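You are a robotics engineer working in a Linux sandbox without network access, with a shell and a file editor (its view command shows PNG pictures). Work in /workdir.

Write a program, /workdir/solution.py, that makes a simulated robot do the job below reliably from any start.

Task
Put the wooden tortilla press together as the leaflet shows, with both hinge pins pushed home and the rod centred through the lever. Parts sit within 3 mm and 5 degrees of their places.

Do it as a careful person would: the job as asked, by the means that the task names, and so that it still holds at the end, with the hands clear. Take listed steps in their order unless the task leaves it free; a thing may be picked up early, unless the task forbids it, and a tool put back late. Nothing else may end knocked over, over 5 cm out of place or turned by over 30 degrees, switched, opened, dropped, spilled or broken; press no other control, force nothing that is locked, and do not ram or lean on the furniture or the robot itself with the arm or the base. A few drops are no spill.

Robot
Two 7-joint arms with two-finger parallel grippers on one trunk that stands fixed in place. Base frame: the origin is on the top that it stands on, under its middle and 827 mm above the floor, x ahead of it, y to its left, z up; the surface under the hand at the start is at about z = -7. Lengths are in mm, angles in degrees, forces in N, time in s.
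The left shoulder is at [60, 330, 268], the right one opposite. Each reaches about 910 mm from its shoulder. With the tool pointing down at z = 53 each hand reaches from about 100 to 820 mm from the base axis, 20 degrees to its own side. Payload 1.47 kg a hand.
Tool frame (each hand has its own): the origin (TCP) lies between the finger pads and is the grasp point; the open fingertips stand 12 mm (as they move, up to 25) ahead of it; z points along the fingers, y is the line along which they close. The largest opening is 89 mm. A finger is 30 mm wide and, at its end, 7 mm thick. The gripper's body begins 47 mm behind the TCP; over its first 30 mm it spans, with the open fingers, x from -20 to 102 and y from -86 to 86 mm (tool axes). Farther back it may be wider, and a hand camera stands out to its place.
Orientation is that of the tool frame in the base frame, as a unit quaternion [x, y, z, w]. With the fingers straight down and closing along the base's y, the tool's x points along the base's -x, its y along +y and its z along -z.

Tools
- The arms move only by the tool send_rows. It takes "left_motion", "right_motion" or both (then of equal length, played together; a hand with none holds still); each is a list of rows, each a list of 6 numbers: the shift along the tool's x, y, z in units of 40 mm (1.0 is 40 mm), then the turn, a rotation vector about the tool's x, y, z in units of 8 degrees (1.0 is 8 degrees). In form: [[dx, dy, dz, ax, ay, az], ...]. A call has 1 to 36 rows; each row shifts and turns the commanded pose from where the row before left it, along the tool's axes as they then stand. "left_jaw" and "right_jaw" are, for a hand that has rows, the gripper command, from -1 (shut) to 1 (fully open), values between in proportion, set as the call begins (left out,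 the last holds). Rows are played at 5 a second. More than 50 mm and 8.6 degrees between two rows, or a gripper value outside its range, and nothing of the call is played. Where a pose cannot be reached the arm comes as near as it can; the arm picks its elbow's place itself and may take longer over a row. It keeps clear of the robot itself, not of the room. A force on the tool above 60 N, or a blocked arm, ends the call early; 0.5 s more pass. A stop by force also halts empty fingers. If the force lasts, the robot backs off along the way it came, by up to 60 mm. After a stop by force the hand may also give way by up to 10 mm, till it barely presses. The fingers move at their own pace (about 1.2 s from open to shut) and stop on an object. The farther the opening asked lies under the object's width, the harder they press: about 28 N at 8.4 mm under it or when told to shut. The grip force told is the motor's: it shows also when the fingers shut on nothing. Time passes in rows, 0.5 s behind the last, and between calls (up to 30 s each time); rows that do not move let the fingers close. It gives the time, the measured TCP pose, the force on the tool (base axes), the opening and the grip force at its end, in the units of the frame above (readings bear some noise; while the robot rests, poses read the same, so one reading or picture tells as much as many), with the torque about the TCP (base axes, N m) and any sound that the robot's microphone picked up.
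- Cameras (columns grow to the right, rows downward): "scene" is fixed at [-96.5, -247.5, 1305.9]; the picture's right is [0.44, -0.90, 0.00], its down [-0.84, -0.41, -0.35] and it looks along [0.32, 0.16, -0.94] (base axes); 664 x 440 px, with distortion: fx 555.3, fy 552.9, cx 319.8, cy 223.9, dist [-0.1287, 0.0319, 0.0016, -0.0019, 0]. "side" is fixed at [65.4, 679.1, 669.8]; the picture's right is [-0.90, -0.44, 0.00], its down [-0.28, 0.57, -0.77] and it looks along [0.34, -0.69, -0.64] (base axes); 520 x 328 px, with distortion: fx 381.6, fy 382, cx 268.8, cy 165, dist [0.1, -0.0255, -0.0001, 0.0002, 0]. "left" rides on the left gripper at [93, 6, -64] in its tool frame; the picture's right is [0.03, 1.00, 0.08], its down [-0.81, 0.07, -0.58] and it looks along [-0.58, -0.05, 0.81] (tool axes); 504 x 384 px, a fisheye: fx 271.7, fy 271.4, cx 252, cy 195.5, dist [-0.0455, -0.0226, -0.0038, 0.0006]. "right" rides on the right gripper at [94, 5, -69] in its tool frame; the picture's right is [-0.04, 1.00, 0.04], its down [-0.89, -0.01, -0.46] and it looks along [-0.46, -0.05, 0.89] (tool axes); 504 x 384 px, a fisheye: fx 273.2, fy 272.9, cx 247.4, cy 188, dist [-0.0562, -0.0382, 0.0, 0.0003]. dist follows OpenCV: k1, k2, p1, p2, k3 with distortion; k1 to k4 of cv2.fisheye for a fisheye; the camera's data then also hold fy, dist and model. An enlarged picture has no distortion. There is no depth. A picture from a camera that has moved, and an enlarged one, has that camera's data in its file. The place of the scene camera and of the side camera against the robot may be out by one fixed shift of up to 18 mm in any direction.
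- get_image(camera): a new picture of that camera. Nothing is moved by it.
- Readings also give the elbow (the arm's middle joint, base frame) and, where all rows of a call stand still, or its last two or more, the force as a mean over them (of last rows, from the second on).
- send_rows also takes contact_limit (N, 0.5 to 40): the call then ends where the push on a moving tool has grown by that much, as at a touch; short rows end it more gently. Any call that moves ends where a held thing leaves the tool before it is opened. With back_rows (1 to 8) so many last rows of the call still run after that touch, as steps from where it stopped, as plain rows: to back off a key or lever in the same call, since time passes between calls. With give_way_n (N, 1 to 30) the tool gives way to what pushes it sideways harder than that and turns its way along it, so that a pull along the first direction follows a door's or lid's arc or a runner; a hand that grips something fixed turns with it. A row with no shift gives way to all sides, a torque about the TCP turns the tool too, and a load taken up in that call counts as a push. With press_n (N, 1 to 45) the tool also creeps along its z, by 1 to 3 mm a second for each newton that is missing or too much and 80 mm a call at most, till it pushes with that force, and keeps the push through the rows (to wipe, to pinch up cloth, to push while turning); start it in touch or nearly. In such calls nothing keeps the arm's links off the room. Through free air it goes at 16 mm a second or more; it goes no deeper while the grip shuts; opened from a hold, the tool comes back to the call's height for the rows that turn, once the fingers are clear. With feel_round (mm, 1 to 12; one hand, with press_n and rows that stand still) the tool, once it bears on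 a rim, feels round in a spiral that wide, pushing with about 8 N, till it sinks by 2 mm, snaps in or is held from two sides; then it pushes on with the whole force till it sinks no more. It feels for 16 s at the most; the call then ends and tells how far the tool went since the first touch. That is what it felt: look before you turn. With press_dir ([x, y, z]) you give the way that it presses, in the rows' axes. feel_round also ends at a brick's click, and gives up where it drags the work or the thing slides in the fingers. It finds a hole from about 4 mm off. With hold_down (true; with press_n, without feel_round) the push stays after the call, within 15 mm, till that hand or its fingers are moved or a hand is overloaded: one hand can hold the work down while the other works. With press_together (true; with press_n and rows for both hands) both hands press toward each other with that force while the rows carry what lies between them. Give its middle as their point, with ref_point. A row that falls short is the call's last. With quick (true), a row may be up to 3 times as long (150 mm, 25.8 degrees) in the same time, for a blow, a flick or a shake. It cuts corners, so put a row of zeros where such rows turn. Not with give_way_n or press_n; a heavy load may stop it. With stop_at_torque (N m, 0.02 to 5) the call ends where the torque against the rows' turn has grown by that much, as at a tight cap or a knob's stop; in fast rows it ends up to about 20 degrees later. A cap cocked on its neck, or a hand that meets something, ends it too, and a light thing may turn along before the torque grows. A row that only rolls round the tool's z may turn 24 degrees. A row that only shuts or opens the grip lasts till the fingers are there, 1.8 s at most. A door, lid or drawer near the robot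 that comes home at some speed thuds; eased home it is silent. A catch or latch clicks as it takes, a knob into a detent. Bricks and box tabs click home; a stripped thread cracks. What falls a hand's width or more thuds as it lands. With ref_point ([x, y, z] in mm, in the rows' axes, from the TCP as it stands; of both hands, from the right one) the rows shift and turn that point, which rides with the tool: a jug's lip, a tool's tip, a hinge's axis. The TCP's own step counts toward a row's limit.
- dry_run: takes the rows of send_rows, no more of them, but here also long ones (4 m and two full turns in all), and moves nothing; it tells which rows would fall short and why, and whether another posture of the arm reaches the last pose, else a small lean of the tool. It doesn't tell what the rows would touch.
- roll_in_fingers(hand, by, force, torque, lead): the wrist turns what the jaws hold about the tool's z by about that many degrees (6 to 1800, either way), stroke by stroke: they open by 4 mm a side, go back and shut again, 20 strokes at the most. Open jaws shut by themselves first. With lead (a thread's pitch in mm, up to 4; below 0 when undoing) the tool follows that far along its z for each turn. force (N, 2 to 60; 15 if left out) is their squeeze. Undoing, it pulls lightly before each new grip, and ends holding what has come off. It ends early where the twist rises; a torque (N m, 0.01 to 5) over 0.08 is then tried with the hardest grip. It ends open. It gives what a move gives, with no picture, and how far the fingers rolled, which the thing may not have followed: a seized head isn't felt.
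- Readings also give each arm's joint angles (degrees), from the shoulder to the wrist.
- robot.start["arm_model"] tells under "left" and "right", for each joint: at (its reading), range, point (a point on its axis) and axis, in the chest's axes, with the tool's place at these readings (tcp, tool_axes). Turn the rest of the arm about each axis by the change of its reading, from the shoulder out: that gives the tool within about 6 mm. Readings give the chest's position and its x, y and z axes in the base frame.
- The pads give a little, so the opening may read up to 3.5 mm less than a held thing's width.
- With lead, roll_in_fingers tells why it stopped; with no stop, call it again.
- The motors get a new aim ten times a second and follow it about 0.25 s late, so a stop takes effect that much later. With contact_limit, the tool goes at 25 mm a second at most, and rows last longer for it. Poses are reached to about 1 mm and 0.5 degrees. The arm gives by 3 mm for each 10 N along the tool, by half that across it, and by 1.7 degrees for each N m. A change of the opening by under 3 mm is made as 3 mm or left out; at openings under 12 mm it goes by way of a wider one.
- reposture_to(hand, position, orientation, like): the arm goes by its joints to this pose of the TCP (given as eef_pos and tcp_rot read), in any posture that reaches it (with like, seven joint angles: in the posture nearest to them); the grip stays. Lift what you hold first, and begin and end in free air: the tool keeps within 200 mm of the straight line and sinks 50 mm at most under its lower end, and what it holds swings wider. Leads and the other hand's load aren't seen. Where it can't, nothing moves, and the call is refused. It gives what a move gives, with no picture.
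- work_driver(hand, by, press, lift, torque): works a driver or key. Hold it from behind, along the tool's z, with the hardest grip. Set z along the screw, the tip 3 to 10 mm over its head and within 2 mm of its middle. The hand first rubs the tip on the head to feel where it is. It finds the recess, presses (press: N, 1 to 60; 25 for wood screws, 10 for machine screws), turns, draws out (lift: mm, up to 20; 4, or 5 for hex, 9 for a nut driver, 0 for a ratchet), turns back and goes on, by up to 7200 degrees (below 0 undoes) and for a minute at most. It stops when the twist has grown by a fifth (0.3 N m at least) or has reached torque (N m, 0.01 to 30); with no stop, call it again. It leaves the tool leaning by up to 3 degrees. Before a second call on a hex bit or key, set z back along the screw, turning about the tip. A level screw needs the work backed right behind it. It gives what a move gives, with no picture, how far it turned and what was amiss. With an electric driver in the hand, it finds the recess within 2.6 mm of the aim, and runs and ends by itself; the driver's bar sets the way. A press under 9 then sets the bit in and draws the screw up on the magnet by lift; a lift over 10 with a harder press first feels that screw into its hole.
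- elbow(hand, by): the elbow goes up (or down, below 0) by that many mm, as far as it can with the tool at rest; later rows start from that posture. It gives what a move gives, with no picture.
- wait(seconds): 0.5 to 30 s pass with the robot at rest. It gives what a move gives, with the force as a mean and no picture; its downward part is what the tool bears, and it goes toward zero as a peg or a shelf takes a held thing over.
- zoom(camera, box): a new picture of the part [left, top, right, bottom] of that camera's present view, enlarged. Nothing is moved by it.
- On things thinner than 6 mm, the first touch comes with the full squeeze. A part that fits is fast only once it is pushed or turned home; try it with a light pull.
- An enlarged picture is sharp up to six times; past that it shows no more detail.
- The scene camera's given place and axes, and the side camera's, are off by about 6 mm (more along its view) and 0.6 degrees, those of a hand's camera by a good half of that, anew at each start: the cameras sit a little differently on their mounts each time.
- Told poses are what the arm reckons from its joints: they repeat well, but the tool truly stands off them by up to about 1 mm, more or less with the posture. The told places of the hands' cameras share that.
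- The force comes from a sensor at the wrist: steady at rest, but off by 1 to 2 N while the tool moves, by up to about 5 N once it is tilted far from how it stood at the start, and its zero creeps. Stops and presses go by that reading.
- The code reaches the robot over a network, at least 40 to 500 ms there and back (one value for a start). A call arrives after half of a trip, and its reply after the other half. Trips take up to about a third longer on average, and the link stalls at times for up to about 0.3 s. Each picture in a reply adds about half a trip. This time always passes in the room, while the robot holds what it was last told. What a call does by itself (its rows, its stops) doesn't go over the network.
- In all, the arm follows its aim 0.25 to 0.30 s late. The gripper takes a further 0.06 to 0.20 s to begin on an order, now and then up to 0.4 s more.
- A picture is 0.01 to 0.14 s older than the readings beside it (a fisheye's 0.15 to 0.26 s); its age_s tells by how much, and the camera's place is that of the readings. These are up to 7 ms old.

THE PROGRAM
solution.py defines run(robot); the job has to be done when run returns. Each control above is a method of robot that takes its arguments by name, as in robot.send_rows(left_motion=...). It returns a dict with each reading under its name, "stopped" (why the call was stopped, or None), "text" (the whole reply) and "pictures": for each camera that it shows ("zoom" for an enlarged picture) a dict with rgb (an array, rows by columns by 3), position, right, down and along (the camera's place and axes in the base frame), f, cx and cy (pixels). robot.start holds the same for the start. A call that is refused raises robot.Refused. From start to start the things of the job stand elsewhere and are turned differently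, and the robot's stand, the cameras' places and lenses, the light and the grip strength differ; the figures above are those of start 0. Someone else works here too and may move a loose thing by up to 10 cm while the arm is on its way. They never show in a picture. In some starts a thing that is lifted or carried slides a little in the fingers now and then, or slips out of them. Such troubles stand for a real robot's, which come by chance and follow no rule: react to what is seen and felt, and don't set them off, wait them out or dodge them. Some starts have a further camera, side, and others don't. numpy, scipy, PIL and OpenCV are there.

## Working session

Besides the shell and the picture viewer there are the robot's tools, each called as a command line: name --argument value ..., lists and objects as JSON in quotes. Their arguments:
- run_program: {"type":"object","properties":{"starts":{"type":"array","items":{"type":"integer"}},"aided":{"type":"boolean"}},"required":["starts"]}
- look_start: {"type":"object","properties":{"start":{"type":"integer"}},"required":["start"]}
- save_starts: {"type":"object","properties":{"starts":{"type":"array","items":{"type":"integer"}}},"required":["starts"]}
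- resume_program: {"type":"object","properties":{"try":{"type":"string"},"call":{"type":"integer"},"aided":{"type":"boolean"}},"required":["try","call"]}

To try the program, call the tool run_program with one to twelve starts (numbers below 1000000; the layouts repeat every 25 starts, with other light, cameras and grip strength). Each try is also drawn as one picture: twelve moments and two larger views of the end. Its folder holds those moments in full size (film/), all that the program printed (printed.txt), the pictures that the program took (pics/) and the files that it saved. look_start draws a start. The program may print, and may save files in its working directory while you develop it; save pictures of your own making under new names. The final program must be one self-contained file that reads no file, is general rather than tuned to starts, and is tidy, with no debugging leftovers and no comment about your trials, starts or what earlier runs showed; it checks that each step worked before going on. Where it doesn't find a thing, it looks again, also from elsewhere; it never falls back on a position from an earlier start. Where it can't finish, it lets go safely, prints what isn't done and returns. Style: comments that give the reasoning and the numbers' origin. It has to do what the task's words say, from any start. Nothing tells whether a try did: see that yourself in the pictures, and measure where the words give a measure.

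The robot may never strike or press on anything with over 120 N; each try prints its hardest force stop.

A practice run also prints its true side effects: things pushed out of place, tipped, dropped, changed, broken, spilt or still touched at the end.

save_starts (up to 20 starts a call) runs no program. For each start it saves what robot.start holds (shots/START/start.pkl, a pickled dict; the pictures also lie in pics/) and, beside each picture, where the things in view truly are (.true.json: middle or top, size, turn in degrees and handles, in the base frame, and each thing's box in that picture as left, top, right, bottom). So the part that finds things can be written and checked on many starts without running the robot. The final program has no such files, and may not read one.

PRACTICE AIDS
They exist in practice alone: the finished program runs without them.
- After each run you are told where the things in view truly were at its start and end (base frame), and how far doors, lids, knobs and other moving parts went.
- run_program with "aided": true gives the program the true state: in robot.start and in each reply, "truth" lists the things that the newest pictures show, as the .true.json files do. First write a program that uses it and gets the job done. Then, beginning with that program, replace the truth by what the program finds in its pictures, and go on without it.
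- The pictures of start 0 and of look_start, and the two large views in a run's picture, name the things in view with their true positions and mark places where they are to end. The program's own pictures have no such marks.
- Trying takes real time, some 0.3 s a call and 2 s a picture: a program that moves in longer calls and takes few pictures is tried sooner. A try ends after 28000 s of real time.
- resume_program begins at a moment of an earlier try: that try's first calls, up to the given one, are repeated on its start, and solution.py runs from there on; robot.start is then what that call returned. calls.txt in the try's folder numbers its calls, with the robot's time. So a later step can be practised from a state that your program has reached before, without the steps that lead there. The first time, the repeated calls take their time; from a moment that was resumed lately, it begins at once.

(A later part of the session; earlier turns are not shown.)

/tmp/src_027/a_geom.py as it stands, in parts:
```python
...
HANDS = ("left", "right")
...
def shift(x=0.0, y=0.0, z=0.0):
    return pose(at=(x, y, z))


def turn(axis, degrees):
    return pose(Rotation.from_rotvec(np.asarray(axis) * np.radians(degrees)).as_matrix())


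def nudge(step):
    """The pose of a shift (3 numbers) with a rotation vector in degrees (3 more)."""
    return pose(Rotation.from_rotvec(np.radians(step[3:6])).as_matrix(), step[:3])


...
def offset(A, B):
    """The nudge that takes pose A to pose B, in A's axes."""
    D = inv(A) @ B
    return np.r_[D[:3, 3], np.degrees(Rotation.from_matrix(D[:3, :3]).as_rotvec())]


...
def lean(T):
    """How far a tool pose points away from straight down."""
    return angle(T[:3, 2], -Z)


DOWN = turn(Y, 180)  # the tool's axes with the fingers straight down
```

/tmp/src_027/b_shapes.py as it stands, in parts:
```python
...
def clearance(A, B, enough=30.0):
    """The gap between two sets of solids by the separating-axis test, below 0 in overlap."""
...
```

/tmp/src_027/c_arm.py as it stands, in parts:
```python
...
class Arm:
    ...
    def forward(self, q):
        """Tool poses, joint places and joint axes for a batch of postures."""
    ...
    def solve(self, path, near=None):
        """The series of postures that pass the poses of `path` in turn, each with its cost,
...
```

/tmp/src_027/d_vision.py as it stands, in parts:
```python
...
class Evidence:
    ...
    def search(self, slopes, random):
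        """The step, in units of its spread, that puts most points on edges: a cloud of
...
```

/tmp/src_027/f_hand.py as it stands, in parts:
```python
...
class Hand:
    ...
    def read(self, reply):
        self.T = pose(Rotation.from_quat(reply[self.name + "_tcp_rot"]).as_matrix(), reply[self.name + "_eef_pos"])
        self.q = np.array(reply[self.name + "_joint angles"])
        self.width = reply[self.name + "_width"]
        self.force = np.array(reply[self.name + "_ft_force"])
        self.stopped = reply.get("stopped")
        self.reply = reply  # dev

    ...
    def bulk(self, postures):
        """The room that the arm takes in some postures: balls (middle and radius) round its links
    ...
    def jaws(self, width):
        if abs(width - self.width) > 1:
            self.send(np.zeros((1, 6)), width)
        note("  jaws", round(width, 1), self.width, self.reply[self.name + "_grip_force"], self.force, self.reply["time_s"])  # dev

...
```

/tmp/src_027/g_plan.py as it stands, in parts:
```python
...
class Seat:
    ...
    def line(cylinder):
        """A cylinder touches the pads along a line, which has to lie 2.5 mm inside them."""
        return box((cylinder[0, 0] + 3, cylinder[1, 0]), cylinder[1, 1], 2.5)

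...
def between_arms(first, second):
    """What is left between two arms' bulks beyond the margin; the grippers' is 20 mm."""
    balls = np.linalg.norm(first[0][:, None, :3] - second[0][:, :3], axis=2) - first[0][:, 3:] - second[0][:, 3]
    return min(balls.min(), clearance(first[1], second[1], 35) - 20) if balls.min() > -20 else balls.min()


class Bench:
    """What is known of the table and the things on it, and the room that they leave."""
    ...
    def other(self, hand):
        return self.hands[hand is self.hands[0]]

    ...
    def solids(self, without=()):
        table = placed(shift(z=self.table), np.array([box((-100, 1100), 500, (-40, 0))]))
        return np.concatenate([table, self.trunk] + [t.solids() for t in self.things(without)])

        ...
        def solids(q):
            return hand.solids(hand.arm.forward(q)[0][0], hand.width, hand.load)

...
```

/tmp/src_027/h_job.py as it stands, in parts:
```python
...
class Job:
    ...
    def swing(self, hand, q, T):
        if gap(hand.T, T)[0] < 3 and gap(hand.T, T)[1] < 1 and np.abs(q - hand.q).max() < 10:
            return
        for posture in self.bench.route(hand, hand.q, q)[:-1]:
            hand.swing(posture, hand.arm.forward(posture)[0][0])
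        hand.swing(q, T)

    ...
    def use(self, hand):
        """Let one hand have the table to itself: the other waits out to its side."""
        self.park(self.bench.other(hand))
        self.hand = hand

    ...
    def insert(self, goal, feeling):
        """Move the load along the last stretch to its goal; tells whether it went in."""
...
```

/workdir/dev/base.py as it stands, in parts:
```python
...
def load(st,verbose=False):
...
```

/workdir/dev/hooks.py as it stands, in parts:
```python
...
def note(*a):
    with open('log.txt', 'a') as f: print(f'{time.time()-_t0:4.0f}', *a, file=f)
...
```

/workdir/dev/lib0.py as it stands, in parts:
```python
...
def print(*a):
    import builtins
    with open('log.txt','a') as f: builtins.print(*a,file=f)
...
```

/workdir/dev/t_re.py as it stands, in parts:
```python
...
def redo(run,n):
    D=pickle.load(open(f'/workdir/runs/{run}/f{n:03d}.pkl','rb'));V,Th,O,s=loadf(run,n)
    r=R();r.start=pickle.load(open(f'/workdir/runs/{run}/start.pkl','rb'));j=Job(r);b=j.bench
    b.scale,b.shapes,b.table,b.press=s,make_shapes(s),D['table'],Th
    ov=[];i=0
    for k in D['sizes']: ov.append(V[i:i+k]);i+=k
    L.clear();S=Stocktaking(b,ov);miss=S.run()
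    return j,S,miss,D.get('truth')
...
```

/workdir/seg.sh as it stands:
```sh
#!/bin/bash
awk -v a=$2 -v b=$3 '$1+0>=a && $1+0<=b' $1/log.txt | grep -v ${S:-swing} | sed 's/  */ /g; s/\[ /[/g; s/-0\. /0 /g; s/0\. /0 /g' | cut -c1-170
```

```bash
cd /workdir && for f in runs/02[4-7]_*/log.txt; do grep -B4 "slipped" $f | grep -v -E "pic" | sed "s|^|${f:5:12} |" | sed 's/  */ /g' | cut -c1-170; done; grep -n -i -E "slip|left the|thud" runs/027_start29/calls.txt | cut -c1-300 | head; head -c 600 runs/027_start29/calls.txt
```

```text
025_start10/ 460 glide r [ 0. 1.3 7.3 0. -0. 0.1] err [-0.68 -0.07 -0.16 0.2 0.01 -0.08] F [-0.2 0. -0.7] w 44.4 None 241.1
025_start10/ 462 glide r [ 0. 0. 22.6 0. 0. 0. ] err [-0.85 0.25 -0.4 0.2 0.01 -0.08] F [ 0. 0.2 -0.7] w 44.4 None 242.8
025_start10/ 465 jaws 0 27.5 27.9 [-0.6 0.2 -0.2] 244.3
025_start10/ 468 TROUBLE Lost('a part slipped out of the fingers')
025_start4/l 817 glide l [-1. -0.6 7.1 -0. 0. 0.2] err [-0.52 0.22 -0.4 -0.03 -0.12 -0.3 ] F [-1. 0.1 -0.3] w 32.8 None 449.2
025_start4/l 819 glide l [-2.3 0. 20.8 0. 0. 0. ] err [ 0.03 0.18 -0.06 -0.03 -0.12 -0.3 ] F [-1.1 0.4 -0.2] w 32.8 None 450.9
025_start4/l 821 jaws 0 16.5 27.9 [-1. 0.4 0. ] 452.5
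025_start4/l 825 TROUBLE Lost('a part slipped out of the fingers')
026_start3/l 678 glide r [-0.1 -0.1 7.3 -0. 0. -0. ] err [ 0.08 -0.41 0.01 -0.09 0.09 -0.18] F [-0.4 0.3 0.3] w 43.1 None 398.1
026_start3/l 680 glide r [-0.1 0.1 22.8 0. -0. 0. ] err [ 0.38 -0.31 -0.01 -0.09 0.09 -0.18] F [-0.6 0.2 0.4] w 43.1 None 399.8
026_start3/l 682 jaws 0 27.3 28.0 [-0.9 -2.6 2.1] 401.3
026_start3/l 685 TROUBLE Lost('a part slipped out of the fingers')
026_start3/l --
026_start3/l 1366 press l 1 {'give_way_n': 2} [-5.4 -3.9 -0.2 0.5 -1.1 0. ] F [-0.8 0.9 2.5] None 808.0
026_start3/l 1368 glide l [ -1.3 -0.8 -67.1 -0. 0. 0. ] err [-0.39 -0.05 0.55 -0.13 0.22 -0.11] F [ 0.1 0.4 -0.3] w 0.0 None 809.4
026_start3/l 1368 swing left [332. 690. 222.] [-73. -3. 20. 121. -0. 63. 16.] from [-16. 1. 40. 129. -0. 52. 32.] 809.4
026_start3/l 1371 swing left [-229. 675. 290.] [-130. -6. 0. 113. -0. 73. 0.] from [-71. -2. 19. 121. -0. 63. 17.] 812.2
026_start3/l 1373 TROUBLE Lost('a part slipped out of the fingers')
026_start4/l 712 jaws 0 16.5 27.7 [-1.3 -0.1 -0.5] 412.2
026_start4/l 716 glide l [ 25.6 0. -136.8 0. -0. 0. ] err [-0.79 -0.06 -1.12 -0.11 0.06 -0.15] F [-0.6 0.3 -0.8] w 16.5 None 414.1
026_start4/l 717 swing left [554. 173. 167.] [ 15. 11. 1. 115. 5. 52. 24.] from [ 7. 19. 1. 105. 11. 51. -61.] 414.1
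026_start4/l 722 swing left [481. 140. 162.] [ 24. 3. 0. 125. -0. 52. 110.] from [ 17. 11. -1. 115. 6. 52. 24.] 416.8
026_start4/l 725 TROUBLE Lost('a part slipped out of the fingers')
026_start4/l --
026_start4/l 1154 glide r [-1.9 -0. 15. -0. -0. -0. ] err [ 0.32 0.39 0.22 0.08 -0.1 0.06] F [-0.3 -0.4 1.9] w 23.2 None 652.3
026_start4/l 1158 jaws 0 7.2 27.9 [ 0.3 -0.8 0.4] 653.9
026_start4/l 1163 glide r [ 16.6 -0. -134.2 -0. -0. -0. ] err [ 0.3 0.03 0.4 0.08 -0.1 0.06] F [ 0.3 -0.6 -0.1] w 7.2 None 655.8
026_start4/l 1163 swing right [420. 16. 162.] [ 46. 13. 0. 112. -5. 60. -42.] from [ -6. -14. -1. 141. 6. 58. -134.] 655.8
026_start4/l 1167 TROUBLE Lost('a part slipped out of the fingers')
027_start2/l 2434 jaws 0 7.1 27.4 [-0.2 0.1 -0.4] 1206.3
027_start2/l 2438 glide l [ -2.3 0. -120.2 -0. 0. -0. ] err [-0.74 -0.24 0.41 0.06 -0.18 0.26] F [ 0.3 0.1 -0.6] w 7.1 None 1208.1
027_start2/l 2439 swing left [ 386. -111. 157.] [ 47. 20. 8. 103. -5. 58. 63.] from [60. 31. 16. 88. -9. 64. -6.] 1208.1
027_start2/l 2443 swing left [471. 61. 155.] [ 33. 9. 0. 119. 0. 52. 132.] from [ 47. 20. 8. 104. -5. 58. 63.] 1210.3
027_start2/l 2447 TROUBLE Lost('a part slipped out of the fingers')
027_start29/ 540 glide l [ 1.8 -0.2 6.8 -0. 0. 0. ] err [ 1.29 -0.02 -1.05 0.12 0.19 0.08] F [-0.3 0. 0.2] w 42.3 None 305.9
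027_start29/ 542 glide l [ 5.6 0. 20.9 -0. -0. 0. ] err [ 0.68 -0.74 -0.58 0.21 0.26 0.07] F [-0.4 0.2 0.3] w 42.3 None 307.8
027_start29/ 545 jaws 0 26.1 27.2 [-0.9 0.3 1.8] 309.4
027_start29/ 549 TROUBLE Lost('a part slipped out of the fingers')
027_start29/ --
027_start29/ 907 glide r [-0. -0.1 6.8 -0. -0. -0. ] err [-0.54 -0.5 0.39 -0.01 0.02 0.11] F [-0.4 0.1 0.1] w 42.0 None 527.4
027_start29/ 909 glide r [ 0. -0. 21.5 0. -0. 0. ] err [-0.33 -0.42 0.35 -0.01 0.02 0.11] F [-0.4 0. 0.1] w 42.0 None 529.2
027_start29/ 912 jaws 0 26.4 28.1 [-0.6 -0.2 1.3] 530.8
027_start29/ 916 TROUBLE Lost('a part slipped out of the fingers')
027_start29/ --
027_start29/ 1744 glide r [ 0.9 0.2 7.1 0. -0. 0.1] err [ 0.11 0.33 0.87 0.1 0.06 -0.1 ] F [-0.8 0.3 0.4] w 25.2 None 987.5
027_start29/ 1747 glide r [ 4.3 0. 27. -0. 0. 0. ] err [ 0.25 0.65 -0.74 0.09 0.04 -0.2 ] F [-0.8 0.2 1.2] w 25.2 nd): the force on the tool changed by as muc 989.9
027_start29/ 1749 jaws 0 16.5 27.7 [-0.8 0.4 0.6] 991.4
027_start29/ 1753 TROUBLE Lost('a part slipped out of the fingers')
027_start35/ 1417 glide l [-0. 0. 7.1 -0.1 0. -0. ] err [ 0.98 -0.51 0.12 -0.14 -0.03 0.03] F [ 0.2 -0.3 0.7] w 36.0 None 562.2
027_start35/ 1420 glide l [-0.1 0. 27.5 0. -0. 0. ] err [ 0.42 -0.38 0.95 -0.04 -0.08 0.03] F [0.2 0. 0.7] w 36.0 None 564.0
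027_start35/ 1424 jaws 0 19.6 28.1 [0.3 0.2 0.8] 565.5
027_start35/ 1428 TROUBLE Lost('a part slipped out of the fingers')
1 1.2 s wait
2 2.5 s wait
3 4.5 s reposture_to
4 6.7 s reposture_to
5 8.7 s reposture_to
6 10.6 s reposture_to
7 12.9 s reposture_to
8 14.2 s wait
9 14.5 s zoom
10 14.9 s zoom
11 15.4 s zoom
12 16.9 s reposture_to
13 18.1 s wait
14 18.4 s zoom
15 20.3 s reposture_to
16 21.6 s wait
17 21.9 s zoom
18 23.6 s reposture_to
19 24.9 s wait
20 25.2 s zoom
21 27.5 s reposture_to
22 28.8 s wait
23 29.1 s zoom
24 30.7 s reposture_to
25 32.0 s wait
26 32.3 s zoom
27 34.5 s reposture_to
28 35.8 s wait
29 36.1 s zoom
30 38.5 s reposture_to
31 39.7 s wait
32 40.0 s zoom
33 41.6 s reposture_to
34 42.8 s wait
```

View /workdir/runs/027_start29/film.png

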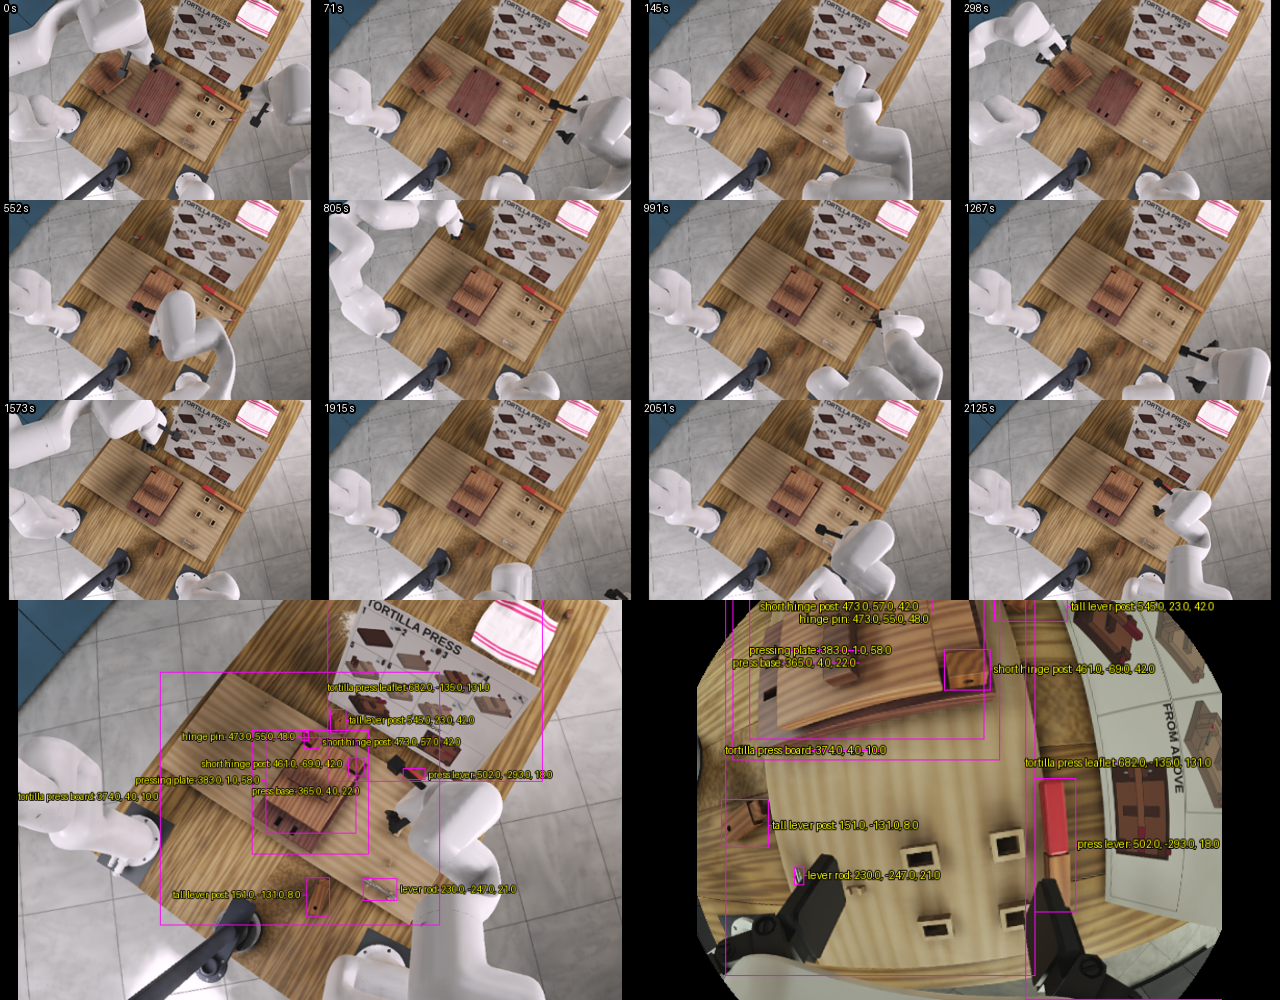

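```bash
cd /workdir && cat > dev/t_ref.py <<'E'
from base import *
import re
class R: pass
rows=[]
for f in sorted(glob.glob('/workdir/runs/02[4-9]_*/log.txt')):
    d=os.path.dirname(f)
    if not os.path.exists(d+'/start.pkl'): continue
    r=R(); r.start=pickle.load(open(d+'/start.pkl','rb')); hands=[Hand(r,n) for n in HANDS]; b=Bench(hands)
    L=open(f).read().split('\n'); q={h.name:h.q for h in hands}
    for i,l in enumerate(L):
        m=re.search(r'swing (\w+) \[(.*?)\] \[(.*?)\] from \[(.*?)\]',l)
        if not m: continue
        h=hands[m[1]=='right']; e=np.array(m[3].split(),float); s=np.array(m[4].split(),float); ref='found no way' in L[i+1]
        o=b.other(h); ob=o.bulk(q[o.name])
        if not ref: q[h.name]=e
        T=h.arm.forward(e)[0][0]
        if np.linalg.norm(T[:2,3]-o.shoulder[:2])>290 and not ref: continue
        P=np.linspace(s,e,8)
        ba=[between_arms(h.bulk(p),ob) for p in P]; cl=[clearance(h.solids(h.arm.forward(p)[0][0],89),b.trunk,80) for p in P]
        cam=(T@h.mount)[:3,3]
        rows.append((ref,ba[-1],f"{d[-11:]} {m[1][0]} ref={int(ref)} tcp {T[:3,3].round()} cam {cam.round()} lean {lean(T):.0f} q {e} arms end {ba[-1]:.0f} min {min(ba):.0f} trunk end {cl[-1]:.0f} min {min(cl):.0f}"))
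for r in rows:
    if r[0]: print(re.sub(r'\.( |\])',r'\1',re.sub(' +',' ',r[2])))
print()
for r in sorted([r for r in rows if not r[0]],key=lambda r:r[1])[:22]: print(re.sub(r'\.( |\])',r'\1',re.sub(' +',' ',r[2])))
E
cd dev && python t_ref.py
```

```text
/027_start5 l ref=1 tcp [ 236 -309 191] cam [ 201 -388 259] lean 9 q [ 61 56 30 42 -18 92 -43] arms end 15 min 15 trunk end 39 min 38
/027_start5 l ref=1 tcp [ 232 -306 185] cam [ 197 -387 252] lean 9 q [ 61 56 30 43 -18 92 -43] arms end 15 min 15 trunk end 38 min 37
/027_start5 l ref=1 tcp [ 202 -257 203] cam [ 266 -327 260] lean 11 q [62 32 15 78 2 75 19] arms end 15 min 11 trunk end 9 min 9
/027_start5 l ref=1 tcp [ 230 -328 153] cam [ 200 -248 223] lean 0 q [ 49 62 60 55 -50 85 -158] arms end -2 min -2 trunk end 18 min 11
/027_start5 l ref=1 tcp [ 212 -299 225] cam [ 293 -268 294] lean 0 q [67 38 15 65 -9 78 99] arms end 3 min 3 trunk end 24 min 24
/027_start6 l ref=1 tcp [ 192 -262 185] cam [ 191 -354 253] lean 1 q [ 66 30 15 84 -8 68 -12] arms end 1 min 1 trunk end 5 min 4
/027_start6 l ref=1 tcp [ 197 -264 189] cam [ 196 -356 259] lean 0 q [ 77 29 0 84 0 67 -17] arms end 4 min 4 trunk end 10 min 10
/027_start6 l ref=1 tcp [ 189 -262 188] cam [ 189 -354 256] lean 1 q [ 55 32 30 84 -16 69 -7] arms end 1 min 1 trunk end 2 min 2
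/027_start7 l ref=1 tcp [ 190 -290 152] cam [ 183 -356 240] lean 15 q [ 64 27 15 99 -3 41 -17] arms end 1 min 1 trunk end 2 min 2
/027_start7 l ref=1 tcp [ 190 -291 155] cam [ 184 -356 243] lean 15 q [ 77 26 0 99 7 41 -23] arms end 0 min 0 trunk end 2 min 2
/027_start7 l ref=1 tcp [ 193 -289 156] cam [ 186 -354 244] lean 15 q [ 51 29 30 99 -14 42 -10] arms end 3 min 3 trunk end 5 min 5
/027_start9 l ref=1 tcp [507 540 222] cam [524 624 294] lean 2 q [-29 5 5 112 -3 63 56] arms end 15 min 15 trunk end 80 min 80

/027_start5 l ref=0 tcp [ 199 -316 165] cam [ 293 -281 210] lean 15 q [73 41 0 70 16 69 85] arms end -2 min -2 trunk end 30 min 30
/027_start5 l ref=0 tcp [ 199 -316 165] cam [ 293 -281 210] lean 15 q [73 41 0 70 16 69 85] arms end -2 min -2 trunk end 30 min 30
/027_start5 l ref=0 tcp [ 199 -316 165] cam [ 293 -281 210] lean 15 q [73 41 0 70 16 69 85] arms end -2 min -2 trunk end 30 min 30
/027_start5 l ref=0 tcp [ 199 -316 165] cam [ 293 -281 210] lean 15 q [73 41 0 70 16 69 85] arms end -2 min -2 trunk end 30 min 30
/027_start5 l ref=0 tcp [ 199 -316 165] cam [ 293 -281 210] lean 15 q [73 41 0 70 16 69 85] arms end -2 min -2 trunk end 30 min 30
/027_start5 l ref=0 tcp [ 199 -316 165] cam [ 293 -281 210] lean 15 q [73 41 0 70 16 69 85] arms end -2 min -2 trunk end 30 min 30
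/027_start5 l ref=0 tcp [ 201 -316 165] cam [ 296 -280 209] lean 16 q [63 42 15 70 6 68 90] arms end 1 min 1 trunk end 33 min 33
/025_start3 l ref=0 tcp [ 228 -308 152] cam [ 268 -231 216] lean 1 q [ 66 44 15 67 -11 71 142] arms end 3 min 3 trunk end 25 min 25
027_start11 l ref=0 tcp [ 186 -308 164] cam [ 244 -208 181] lean 31 q [ 64 23 15 111 11 17 123] arms end 3 min 3 trunk end 6 min 6
026_start10 l ref=0 tcp [139 -92 167] cam [ 229 -117 232] lean 20 q [ 82 11 0 112 -5 76 79] arms end 4 min 4 trunk end 60 min 60
/027_start6 l ref=0 tcp [ 177 -114 153] cam [178 -51 249] lean 20 q [118 23 -45 106 8 76 153] arms end 5 min 5 trunk end 40 min 39
/026_start0 l ref=0 tcp [ 205 -269 149] cam [ 194 -362 213] lean 1 q [ 65 34 15 84 -9 64 -12] arms end 6 min 6 trunk end 17 min 17
027_start11 l ref=0 tcp [ 214 -340 163] cam [ 274 -241 179] lean 32 q [ 76 29 0 100 27 23 109] arms end 6 min 6 trunk end 16 min 16
/027_start8 l ref=0 tcp [ 300 -265 157] cam [ 343 -226 252] lean 20 q [ 67 51 15 54 -28 89 129] arms end 6 min 6 trunk end 59 min 59
027_start35 l ref=0 tcp [ 180 -234 158] cam [ 246 -169 226] lean 0 q [ 78 24 0 97 0 59 124] arms end 7 min 7 trunk end 19 min 19
026_start10 l ref=0 tcp [ 227 -298 158] cam [ 235 -389 225] lean 0 q [ 65 40 15 73 -10 68 -8] arms end 8 min 8 trunk end 14 min 14
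027_start35 l ref=0 tcp [ 227 -298 158] cam [ 227 -390 227] lean 0 q [ 65 40 15 73 -10 68 -8] arms end 8 min 8 trunk end 14 min 14
/026_start0 l ref=0 tcp [ 210 -272 152] cam [ 199 -364 217] lean 0 q [ 76 33 0 84 -0 63 -17] arms end 8 min 8 trunk end 15 min 15
/026_start0 l ref=0 tcp [ 210 -272 152] cam [ 198 -364 217] lean 0 q [ 76 33 0 84 0 63 -18] arms end 8 min 8 trunk end 16 min 16
/027_start5 l ref=0 tcp [ 242 -304 160] cam [ 322 -274 229] lean 0 q [74 42 0 68 -0 70 92] arms end 8 min 8 trunk end 53 min 53
027_start35 l ref=0 tcp [ 228 -298 164] cam [ 231 -390 233] lean 0 q [ 65 40 15 72 -10 69 -7] arms end 9 min 9 trunk end 15 min 15
/026_start0 r ref=0 tcp [156 103 158] cam [251 117 225] lean 20 q [ 79 15 0 108 -3 77 83] arms end 11 min 11 trunk end 42 min 42
```

```bash
cd /workdir && python -c "
import pickle,numpy as np
s=pickle.load(open('runs/027_start5/start.pkl','rb'))
m=s['arm_model']['right']
for k in m: print(k,np.round(m[k],1).tolist())
"; grep -B2 "found no way" runs/027_start9/log.txt | cut -c1-160; S=xxx ./seg.sh runs/027_start11 1700 1740 | tail -8;  S=xxx ./seg.sh runs/027_start11 2100 2140 | tail -6
```

```text
at [61.1, -43.5, -35.5, 130.0, -23.6, 87.8, -145.4]
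range [[-175.0, 175.0], [-116.0, 118.0], [-175.0, 175.0], [-3.0, 181.0], [-175.0, 175.0], [-95.0, 178.0], [-175.0, 175.0]]
point [[60.0, -330.0, 0.0], [60.0, -330.0, 0.0], [-37.4, -506.7, 212.5], [4.3, -494.3, 242.0], [305.6, -323.5, 300.1], [305.6, -323.5, 300.1], [368.1, -280.3, 203.2]]
axis [[0.0, 0.0, 1.0], [-0.9, 0.5, 0.0], [-0.3, -0.6, 0.7], [-0.5, 0.8, 0.4], [0.8, 0.6, -0.0], [-0.6, 0.8, -0.0], [0.0, 0.0, -1.0]]
1901   jaws 89.0 88.4 0.0 [0.5 0.3 0. ] 872.8
1902   swing left [508. 539. 222.] [-29.   5.   5. 112.  -3.  63.  56.] from [-124.   -6.   -5.  113.   -1.   73.    0.] 872.8
1903 TROUBLE Trouble('it found no way there; nothing moved')
1720 swing left [300 -280 194.] [31. 36. 43. 88. -9. 51. -108.] from [33. 32. 47. 102. -12. 41. -132.] 743.4
1722 swing left [278. -283. 185.] [35. 33. 39. 93. -5. 46. -76.] from [31. 36. 43. 88. -9. 51. -108.] 745.6
1724 swing left [239. -293. 179.] [44. 28. 31. 100 2. 37. -11.] from [35. 33. 39. 92. -6. 46. -76.] 747.1
1727 swing left [207. -304. 177.] [54. 25. 23. 105. 7. 28. 56.] from [45. 28. 30 100 3. 36. -11.] 749.3
1730 swing left [183. -308. 165.] [64. 23. 15. 111. 11. 17. 123.] from [55. 24. 22. 105. 8. 28. 56.] 751.5
1737 glide l [50.5 -35.8 93.2 0 0 0 ] err [-25.94 17.36 -46.88 -0.13 -0.03 -0.11] F [-0.4 -0.5 -0.2] w 33.3 None 756.8
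1737 TROUBLE Lost('the hand met something')
1740 glide l [-48.7 27.4 -91.6 0 0 0 ] err [-25.8 18.43 -47.49 -0.01 0.04 -0.08] F [-0.6 -0.1 -0.5] w 33.3 None 759.7
2123 swing left [219. -351. 160.] [60 47. 15. 65. 18. 64. 128.] from [14. 33. 10 69. 12. 75. 98.] 880.2
2130 swing left [220 -334. 182.] [57. 41. 19. 74. 14. 60 63.] from [60 47. 15. 66. 18. 63. 128.] 883.2
2134 swing left [217. -317. 201.] [54. 34. 22. 81. 10 56. -2.] from [56. 41. 19. 74. 14. 59. 63.] 886.9
2136 TROUBLE Lost('stopped (left hand): the arm was blocked (arm near the other arm); the commanded pose is now the measured one')
2139 jaws 89.0 89.0 0.0 [-0.4 -0.9 -0.8] 889.7
2139 swing left [442. 114. 318.] [26. -7. 2. 110 3. 78. -35.] from [56. 37. 19. 78. 13. 58. 32.] 889.7Traceback (most recent call last):
  File "<string>", line 5, in <module>
    for k in m: print(k,np.round(m[k],1).tolist())
                        ~~~~~~~~^^^^^^^^
    return _wrapfunc(a, 'round', decimals=decimals, out=out)
    return _wrapit(obj, method, *args, **kwds)
    result = getattr(arr, method)(*args, **kwds)
numpy._core._exceptions._UFuncOutputCastingError: Cannot cast ufunc 'multiply' output from dtype('float64') to dtype('bool') with casting rule 'same_kind'
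```

View /workdir/runs/027_start11/film.png

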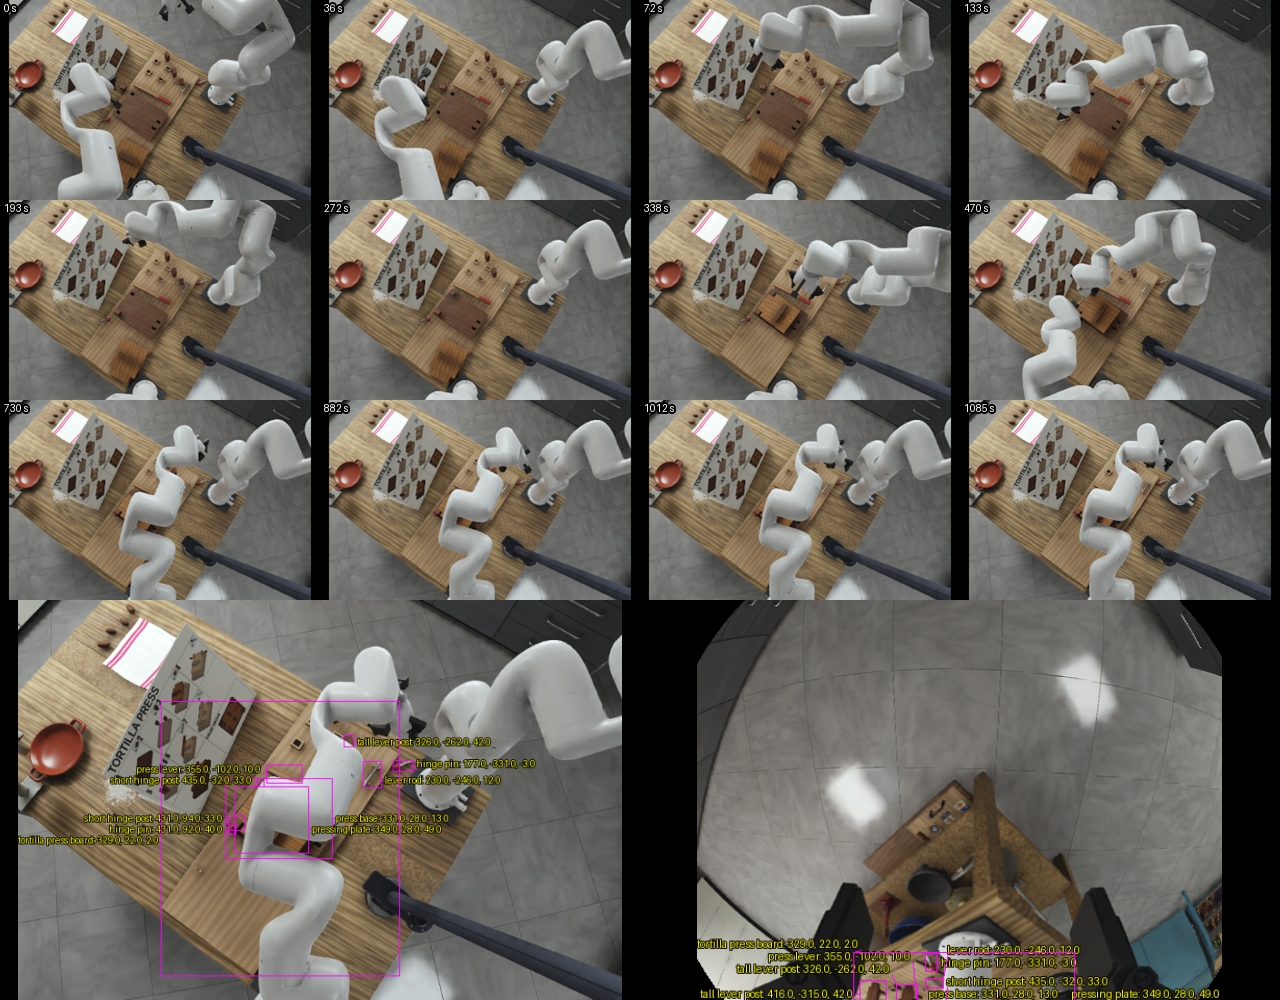

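```bash
cd /workdir && cat build.py && cat > dev/x_col.py <<'E'


def run(robot):
  try:
    job = Job(robot); L, R = job.hands; b = job.bench
    job.use(L)
    def dry(goal, n=36, via=None):
        rows = []; start = L.aim
        if via is not None: rows.append(offset(start, via) / [40, 40, 40, 8, 8, 8]); start = via; n -= 1
        whole = offset(start, goal); poses = [nudge(whole * k / n) for k in range(n + 1)]
        rows += [offset(a, c) / [40, 40, 40, 8, 8, 8] for a, c in zip(poses, poses[1:])]
        return robot.dry_run(left_motion=np.array(rows).tolist())
    for yaw in (90, -90, 180):
        T = shift(300, -330, 160) @ turn(Z, yaw) @ DOWN
        s = L.arm.solve([T, shift(-100, 0, -140) @ T], L.q)
        if not s: note('no', yaw); continue
        job.swing(L, s[0][0][0], T); L.jaws(30)
        for z in (20, 160):
            via = shift(240, -330, z) @ turn(Z, yaw) @ DOWN
            r = dry(shift(-105) @ via, via=via)
            note(yaw, z, T[:3, 0], {k: v for k, v in r.items() if k not in ('truth', 'pictures')})
  except Exception: note(traceback.format_exc())
E
python build.py x_col
```

```text
import sys,glob,re
src=''.join(open(f).read() for f in sorted(glob.glob('/workdir/src/[a-y]_*.py')))
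if 'final' in sys.argv:
    src=''.join(l for l in src.splitlines(True) if not l.rstrip().endswith('# dev'))
else:
    src="import os\nos.environ['OMP_NUM_THREADS']='1';os.environ['OPENBLAS_NUM_THREADS']='1'\n"+src+open('/workdir/dev/hooks.py').read()
    for a in sys.argv[1:]: src+=open(f'/workdir/dev/{a}.py').read()
open('/workdir/solution.py','w').write(src);compile(src,'solution.py','exec');print(len(src.splitlines()),'lines')
2228 lines
```

run_program --starts '[11]' --aided true

```text
start 11: the program ran to its end; ended at 21 s after 15 calls; force stops 0; side effects: none; picture: runs/028_start11/film.png
truly, at the start (base frame, mm): press base middle [331.0, 29.0, 13.0], turned -88.0 degrees; short hinge post middle [265.0, -251.0, 22.0], turned 47.0 degrees; tall lever post middle [416.0, -315.0, 42.0], turned -117.0 degrees; hinge pin middle [468.0, 175.0, 4.0], turned -136.0 degrees; short hinge post middle [505.0, -28.0, 12.0], turned 114.0 degrees; tall lever post middle [326.0, -262.0, 42.0], turned -127.0 degrees; hinge pin middle [177.0, -331.0, -3.0], turned 62.0 degrees; pressing plate middle [230.0, 263.0, 21.0], turned 11.0 degrees; press lever middle [355.0, -101.0, 10.0], turned 99.0 degrees; lever rod middle [230.0, -245.0, 12.0], turned -86.0 degrees; tortilla press board middle [329.0, 23.0, 2.0], turned -86.0 degrees; tortilla press leaflet middle [688.0, -17.0, 123.0], turned -74.0 degrees
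truly, at the end (base frame, mm): press base middle [331.0, 29.0, 13.0], turned -88.0 degrees; short hinge post middle [265.0, -251.0, 22.0], turned 47.0 degrees; tall lever post middle [416.0, -315.0, 42.0], turned -117.0 degrees; hinge pin middle [468.0, 175.0, 4.0], turned -136.0 degrees; short hinge post middle [505.0, -28.0, 12.0], turned 114.0 degrees; tall lever post middle [326.0, -262.0, 42.0], turned -127.0 degrees; hinge pin middle [177.0, -331.0, -3.0], turned 62.0 degrees; pressing plate middle [230.0, 263.0, 21.0], turned 11.0 degrees; press lever middle [355.0, -101.0, 10.0], turned 99.0 degrees; lever rod middle [230.0, -245.0, 12.0], turned -86.0 degrees; tortilla press board middle [329.0, 23.0, 2.0], turned -86.0 degrees
```

```bash
cd /workdir && cut -c1-900 runs/028_start11/log.txt
```

```text
   0   swing right [ 204. -744.  299.] [-96. -10.  22. 115.   5.  73.  80.] from [-62. -14.  45. 117.  10.  73. 160.] 0.0
   3   swing right [-229. -675.  290.] [-130.   -6.    0.  113.   -0.   73.    0.] from [-91.  -9.  18. 115.   5.  73.  80.] 2.5
   5   swing left [ 447. -144.  240.] [ 47.  28.   4.  77.   0.  75. -84.] from [  24.   -1.    8.  113.    0.   68. -148.] 0.0
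   7   swing left [ 300. -330.  160.] [ 70.  58.   0.  40.  -0.  82. -20.] from [ 46.  29.   6.  76.  -1.  75. -83.] 7.1
  11   jaws 30 29.4 0.1 [-0.1  0.4  0. ] 11.0
  12 90 20 [-0. -1. -0.] {'stopped': None, 'text': 'left hand would fall short: row 10, 11, 12, 13, 14, 15, 16, 17, 18, 19, 20, 21, 22, 23, 24, 25, 26, 27, 28, 29, 30, 31, 32, 33, 34, 35, 36 (row 10: the arm would meet the other arm; short by 5.0 mm and 0.0 degrees; no clear posture reaches the last pose from here)', 'left hand would fall short': 'row 10, 11, 12, 13, 14, 15, 16, 17, 18, 19, 20, 21, 22, 23, 24, 25, 26, 27, 28, 29, 30, 31, 32, 33, 34, 35, 36 (row 10: the arm would meet the other arm; short by 5.0 mm and 0.0 degrees; no clear posture reaches the last pose from here)'}
  12 90 160 [-0. -1. -0.] {'stopped': None, 'text': 'left hand would fall short: row 4, 5, 6, 7, 8, 9, 10, 11, 12, 13, 14, 15, 16, 17, 18, 19, 20, 21, 22, 23, 24, 25, 26, 27, 28, 29, 30, 31, 32, 33, 34, 35, 36 (row 4: the arm would meet the other arm; short by 5.0 mm and 0.0 degrees; no clear posture reaches the last pose from here)', 'left hand would fall short': 'row 4, 5, 6, 7, 8, 9, 10, 11, 12, 13, 14, 15, 16, 17, 18, 19, 20, 21, 22, 23, 24, 25, 26, 27, 28, 29, 30, 31, 32, 33, 34, 35, 36 (row 4: the arm would meet the other arm; short by 5.0 mm and 0.0 degrees; no clear posture reaches the last pose from here)'}
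  12   swing left [ 301. -326.  161.] [ 75.  60. -14.  38.  12.  85.  66.] from [ 69.  58.   2.  40.  -1.  82. -20.] 11.0
  15   swing left [ 300. -330.  160.] [ 81.  61. -30.  39.  26.  84. 152.] from [ 73.  59. -10.  39.   8.  84.  68.] 14.1
  18   jaws 30 29.4 0.0 [-0.2  0.3 -0.3] 16.7
  18 -90 20 [-0.  1. -0.] {'stopped': None, 'text': 'left hand would fall short: row 9, 10, 11, 12, 13, 14, 15, 16, 17, 18, 19, 20, 21, 22, 23, 24, 25, 26, 27, 28, 29, 30, 31, 32, 33, 34, 35, 36 (row 9: the arm would meet the other arm; short by 4.0 mm and 0.0 degrees; no clear posture reaches the last pose from here)', 'left hand would fall short': 'row 9, 10, 11, 12, 13, 14, 15, 16, 17, 18, 19, 20, 21, 22, 23, 24, 25, 26, 27, 28, 29, 30, 31, 32, 33, 34, 35, 36 (row 9: the arm would meet the other arm; short by 4.0 mm and 0.0 degrees; no clear posture reaches the last pose from here)'}
  19 -90 160 [-0.  1. -0.] {'stopped': None, 'text': 'left hand would fall short: row 5, 6, 7, 8, 9, 10, 11, 12, 13, 14, 15, 16, 17, 18, 19, 20, 21, 22, 23, 24, 25, 26, 27, 28, 29, 30, 31, 32, 33, 34, 35, 36 (row 5: the arm would meet the other arm; short by 3.0 mm and 0.0 degrees; no clear posture reaches the last pose from here)', 'left hand would fall short': 'row 5, 6, 7, 8, 9, 10, 11, 12, 13, 14, 15, 16, 17, 18, 19, 20, 21, 22, 23, 24, 25, 26, 27, 28, 29, 30, 31, 32, 33, 34, 35, 36 (row 5: the arm would meet the other arm; short by 3.0 mm and 0.0 degrees; no clear posture reaches the last pose from here)'}
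  19   swing left [ 299. -324.  161.] [ 72.  60.  -5.  35.   5.  86. 114.] from [ 79.  60. -25.  39.  22.  84. 154.] 16.7
  20   swing left [ 300. -330.  160.] [ 64.  59.  15.  40. -13.  82.  74.] from [ 72.  60.  -6.  36.   5.  86. 114.] 18.7
  22   jaws 30 29.4 0.1 [-0.1  0.5 -0.5] 20.4
  23 180 20 [ 1. -0. -0.] {'stopped': None, 'text': 'left hand would fall short: row 10, 11, 12, 13, 14, 15, 16, 17, 18, 19, 20, 21, 22, 23, 24, 25, 26, 27, 28, 29, 30, 31, 32, 33, 34, 35, 36 (row 10: the arm would meet the other arm; short by 5.0 mm and 0.0 degrees; no clear posture reaches the last pose from here)', 'left hand would fall short': 'row 10, 11, 12, 13, 14, 15, 16, 17, 18, 19, 20, 21, 22, 23, 24, 25, 26, 27, 28, 29, 30, 31, 32, 33, 34, 35, 36 (row 10: the arm would meet the other arm; short by 5.0 mm and 0.0 degrees; no clear posture reaches the last pose from here)'}
  23 180 160 [ 1. -0. -0.] {'stopped': None, 'text': 'left hand would fall short: row 3, 4, 5, 6, 7, 8, 9, 10, 11, 12, 13, 14, 15, 16, 17, 18, 19, 20, 21, 22, 23, 24, 25, 26, 27, 28, 29, 30, 31, 32, 33, 34, 35, 36 (row 3: the arm would meet the other arm; short by 6.0 mm and 0.0 degrees; no clear posture reaches the last pose from here)', 'left hand would fall short': 'row 3, 4, 5, 6, 7, 8, 9, 10, 11, 12, 13, 14, 15, 16, 17, 18, 19, 20, 21, 22, 23, 24, 25, 26, 27, 28, 29, 30, 31, 32, 33, 34, 35, 36 (row 3: the arm would meet the other arm; short by 6.0 mm and 0.0 degrees; no clear posture reaches the last pose from here)'}
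```

```bash
cd /workdir && cat > dev/x_col.py <<'E'


def run(robot):
  import re
  try:
    job = Job(robot); L, R = job.hands; b = job.bench
    job.use(L); out = []
    def dry(via, goal, n=35):
        rows = [offset(L.aim, via) / [40, 40, 40, 8, 8, 8]]
        whole = offset(via, goal); poses = [nudge(whole * k / n) for k in range(n + 1)]
        rows += [offset(a, c) / [40, 40, 40, 8, 8, 8] for a, c in zip(poses, poses[1:])]
        return robot.dry_run(left_motion=np.array(rows).tolist())['text']
    rng = np.random.default_rng(1)
    for park in (130, 165, 90):
        S = shift(60, -330) @ turn(Z, -park) @ shift(450, 0, 290) @ turn(Z, 180) @ DOWN
        R.swing(R.arm.solve([S])[0][0][0], S)
        for yaw in (0, 90, 180, -90):
            T = shift(300, -230, 170) @ turn(Z, yaw) @ DOWN
            s = L.arm.solve([T], L.q)
            if not s: note('no', yaw); continue
            job.swing(L, s[0][0][0], T)
            for w in (30, 89):
              L.jaws(w)
              for k in range((60 if w == 30 else 25) if park == 130 else 20 * (w == 30)):
                bearing, z, tilt, toward, spin = rng.uniform(-10, 70), rng.choice([15, 15, 80, 160, 220]), rng.choice([0, 15, 30, 45, 60]), rng.uniform(20, 90), rng.uniform(-40, 40)
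                O = turn(Z, toward) @ turn(Y, tilt) @ turn(Z, yaw + spin - toward) @ DOWN
                at = lambda r: shift(60 + r * np.cos(np.radians(bearing)), -330 + r * np.sin(np.radians(bearing)), z) @ O
                t = dry(at(250), at(75))
                m = re.search(r'\(row (\d+): (.*?); short by ([\d.]+) mm', t)
                if not m: note('free', t[:100]); continue
                r = 250 - 5 * (int(m[1]) - 1) + float(m[3])
                out.append(dict(park=park, qR=R.q, qL=L.q, w=w, T=at(r), r=r, why=m[2], row=int(m[1]), short=float(m[3]), p=(bearing, z, tilt, toward, yaw + spin)))
    pickle.dump(out, open('col.pkl', 'wb'))
  except Exception: note(traceback.format_exc())
E
python build.py x_col
```

```text
2240 lines
```

run_program --starts '[11]' --aided true

```text
start 11: the program ran to its end; ended at 187 s after 547 calls; force stops 0; side effects: none; picture: runs/029_start11/film.png
truly, at the start (base frame, mm): press base middle [331.0, 29.0, 13.0], turned -88.0 degrees; short hinge post middle [265.0, -251.0, 22.0], turned 47.0 degrees; tall lever post middle [416.0, -315.0, 42.0], turned -117.0 degrees; hinge pin middle [468.0, 175.0, 4.0], turned -136.0 degrees; short hinge post middle [505.0, -28.0, 12.0], turned 114.0 degrees; tall lever post middle [326.0, -262.0, 42.0], turned -127.0 degrees; hinge pin middle [177.0, -331.0, -3.0], turned 62.0 degrees; pressing plate middle [230.0, 263.0, 21.0], turned 11.0 degrees; press lever middle [355.0, -101.0, 10.0], turned 99.0 degrees; lever rod middle [230.0, -245.0, 12.0], turned -86.0 degrees; tortilla press board middle [329.0, 23.0, 2.0], turned -86.0 degrees; tortilla press leaflet middle [688.0, -17.0, 123.0], turned -74.0 degrees
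truly, at the end (base frame, mm): press base middle [331.0, 29.0, 13.0], turned -88.0 degrees; short hinge post middle [265.0, -251.0, 22.0], turned 47.0 degrees; tall lever post middle [416.0, -315.0, 42.0], turned -117.0 degrees; hinge pin middle [468.0, 175.0, 4.0], turned -136.0 degrees; short hinge post middle [505.0, -28.0, 12.0], turned 114.0 degrees; tall lever post middle [326.0, -262.0, 42.0], turned -127.0 degrees; hinge pin middle [177.0, -331.0, -3.0], turned 62.0 degrees; pressing plate middle [230.0, 263.0, 21.0], turned 11.0 degrees; press lever middle [355.0, -101.0, 10.0], turned 99.0 degrees; lever rod middle [230.0, -245.0, 12.0], turned -86.0 degrees; tortilla press board middle [329.0, 23.0, 2.0], turned -86.0 degrees; tortilla press leaflet middle [688.0, -17.0, 123.0], turned -74.0 degrees
```

```bash
cd /workdir && grep -v -E "swing|jaws" runs/029_start11/log.txt | cut -c1-200 | head; cat > dev/t_col.py <<'E'
from base import *
from collections import Counter
class Rb: pass
r=Rb(); r.start=pickle.load(open('/workdir/runs/027_start11/start.pkl','rb')); hands=[Hand(r,n) for n in HANDS]; b=Bench(hands); L,R=hands
D=pickle.load(open('/workdir/runs/029_start11/col.pkl','rb'))
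print(Counter((d['why'],d['row']==1) for d in D))
D=[d for d in D if 'other arm' in d['why'] and d['row']>1]
for d in D:
    q,ok=L.arm.toward(d['qL'][None],d['T'],40); d['q']=q[0]; d['ok']=ok[0]
D=[d for d in D if d['ok']]
if __name__=='__main__':
  for park in (130,165,90):
    for z in (15,80,160,220):
        print(park,z,' | '.join(f"{t}: "+' '.join(f"{d['r']:.0f}/{between_arms(L.bulk(d['q']),R.bulk(d['qR'])):.0f}/{clearance(L.solids(d['T'],d['w']),b.trunk,99):.0f}" for d in sorted([d for d in D if d['park']==park and d['p'][1]==z and d['p'][2]==t],key=lambda d:d['r'])[:3]) for t in (0,15,30,45,60)))
E
cd dev; python t_col.py
```

```text
 195 free every row is in reach
Counter({("the arm would meet the robot's body", False): 298, ('the arm would meet the other arm', False): 191, ('the arm is stretched', True): 10})
130 15 0: 141/-25/10 153/-27/20 154/-38/20 | 15:  | 30:  | 45:  | 60: 
130 80 0: 114/-31/-22 130/-14/-6 136/-11/0 | 15: 102/-11/-9 106/-4/-10 152/15/-26 | 30: 114/15/-29 | 45:  | 60: 
130 160 0: 125/-20/-10 126/-19/-6 142/-15/-0 | 15: 97/-18/-18 99/-20/-15 99/-21/-17 | 30: 83/-24/-13 107/5/-3 109/-3/-8 | 45: 93/7/-0 111/2/12 112/15/7 | 60: 101/15/-6 104/15/-8 105/15/-7
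130 220 0: 131/-13/3 134/-11/-10 134/-11/-1 | 15: 100/-9/-16 109/0/-5 117/-17/-9 | 30: 86/-12/-18 92/-22/-12 99/-6/-1 | 45: 93/-5/-5 94/4/-2 94/-10/-2 | 60: 92/15/-12 94/15/-3 94/15/-8
165 15 0:  | 15:  | 30:  | 45:  | 60: 
165 80 0: 147/-5/13 160/-1/27 | 15:  | 30:  | 45:  | 60: 
165 160 0: 123/-32/-16 124/-26/-7 134/-22/-6 | 15: 116/-15/-10 166/15/-11 184/15/9 | 30: 152/15/-15 | 45: 122/3/-23 | 60: 
165 220 0: 157/7/18 | 15: 112/0/-3 112/-2/-5 129/9/-4 | 30: 108/6/-3 | 45:  | 60: 96/15/-4 99/15/-2 116/15/14
90 15 0: 142/-21/6 147/-20/7 157/-15/-11 | 15:  | 30:  | 45:  | 60: 
90 80 0: 180/-4/51 | 15: 142/4/-30 147/15/-18 | 30: 117/15/-22 | 45:  | 60: 
90 160 0: 158/-11/20 168/9/22 184/-3/26 | 15: 107/-21/-11 126/-22/-7 149/-6/32 | 30: 132/3/18 171/15/30 | 45: 112/-2/5 116/5/12 168/-1/38 | 60: 99/15/-9
90 220 0: 134/-11/-4 165/10/23 170/2/18 | 15: 142/-3/9 148/-2/23 158/15/23 | 30: 152/9/46 166/15/56 | 45: 97/7/-9 108/14/5 120/9/9 | 60: 129/15/20
```

```bash
cd /workdir/dev && sed -i "s/^D=\[d for d in D if 'other arm' in d\['why'\] and d\['row'\]>1\]/D=[d for d in D if d['row']>1]/" t_col.py && cat > t_col2.py <<'E'
from t_col import *
import matplotlib
E
python - <<'E'
import sys; sys.path.insert(0,'/workdir/dev')
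from t_col import *
im=np.full((900,1500,3),255,'u1')
for i,z in enumerate((15,80,160,220)):
  for j,ts in enumerate(((0,),(15,30),(45,60))):
    P=lambda x,y:(int(i*370+(x+20)*1.1),int(j*300+(-60-y)*0.85+0))
    cv2.circle(im,P(60,-330),3,(0,0,0),-1); cv2.putText(im,f'z{z} tilt{ts}',P(0,-90),0,.5,(0,0,0))
    for x in (100,150,200,250): cv2.line(im,P(x,-100),P(x,-390),(220,220,220)); cv2.putText(im,str(x),P(x,-400),0,.35,(0,0,0))
    for d in D:
        if d['p'][1]==z and d['p'][2] in ts and d['park']==130: cv2.circle(im,P(*d['T'][:2,3]),3,(0,0,255) if 'other' in d['why'] else (255,0,0),-1 if d['w']==30 else 1)
cv2.imwrite('/workdir/v/a.png',im)
print(np.percentile([d['short'] for d in D],[0,10,50,90,100]))
E
```

```text
Counter({("the arm would meet the robot's body", False): 298, ('the arm would meet the other arm', False): 191, ('the arm is stretched', True): 10})
[3. 3. 5. 7. 8.]
```

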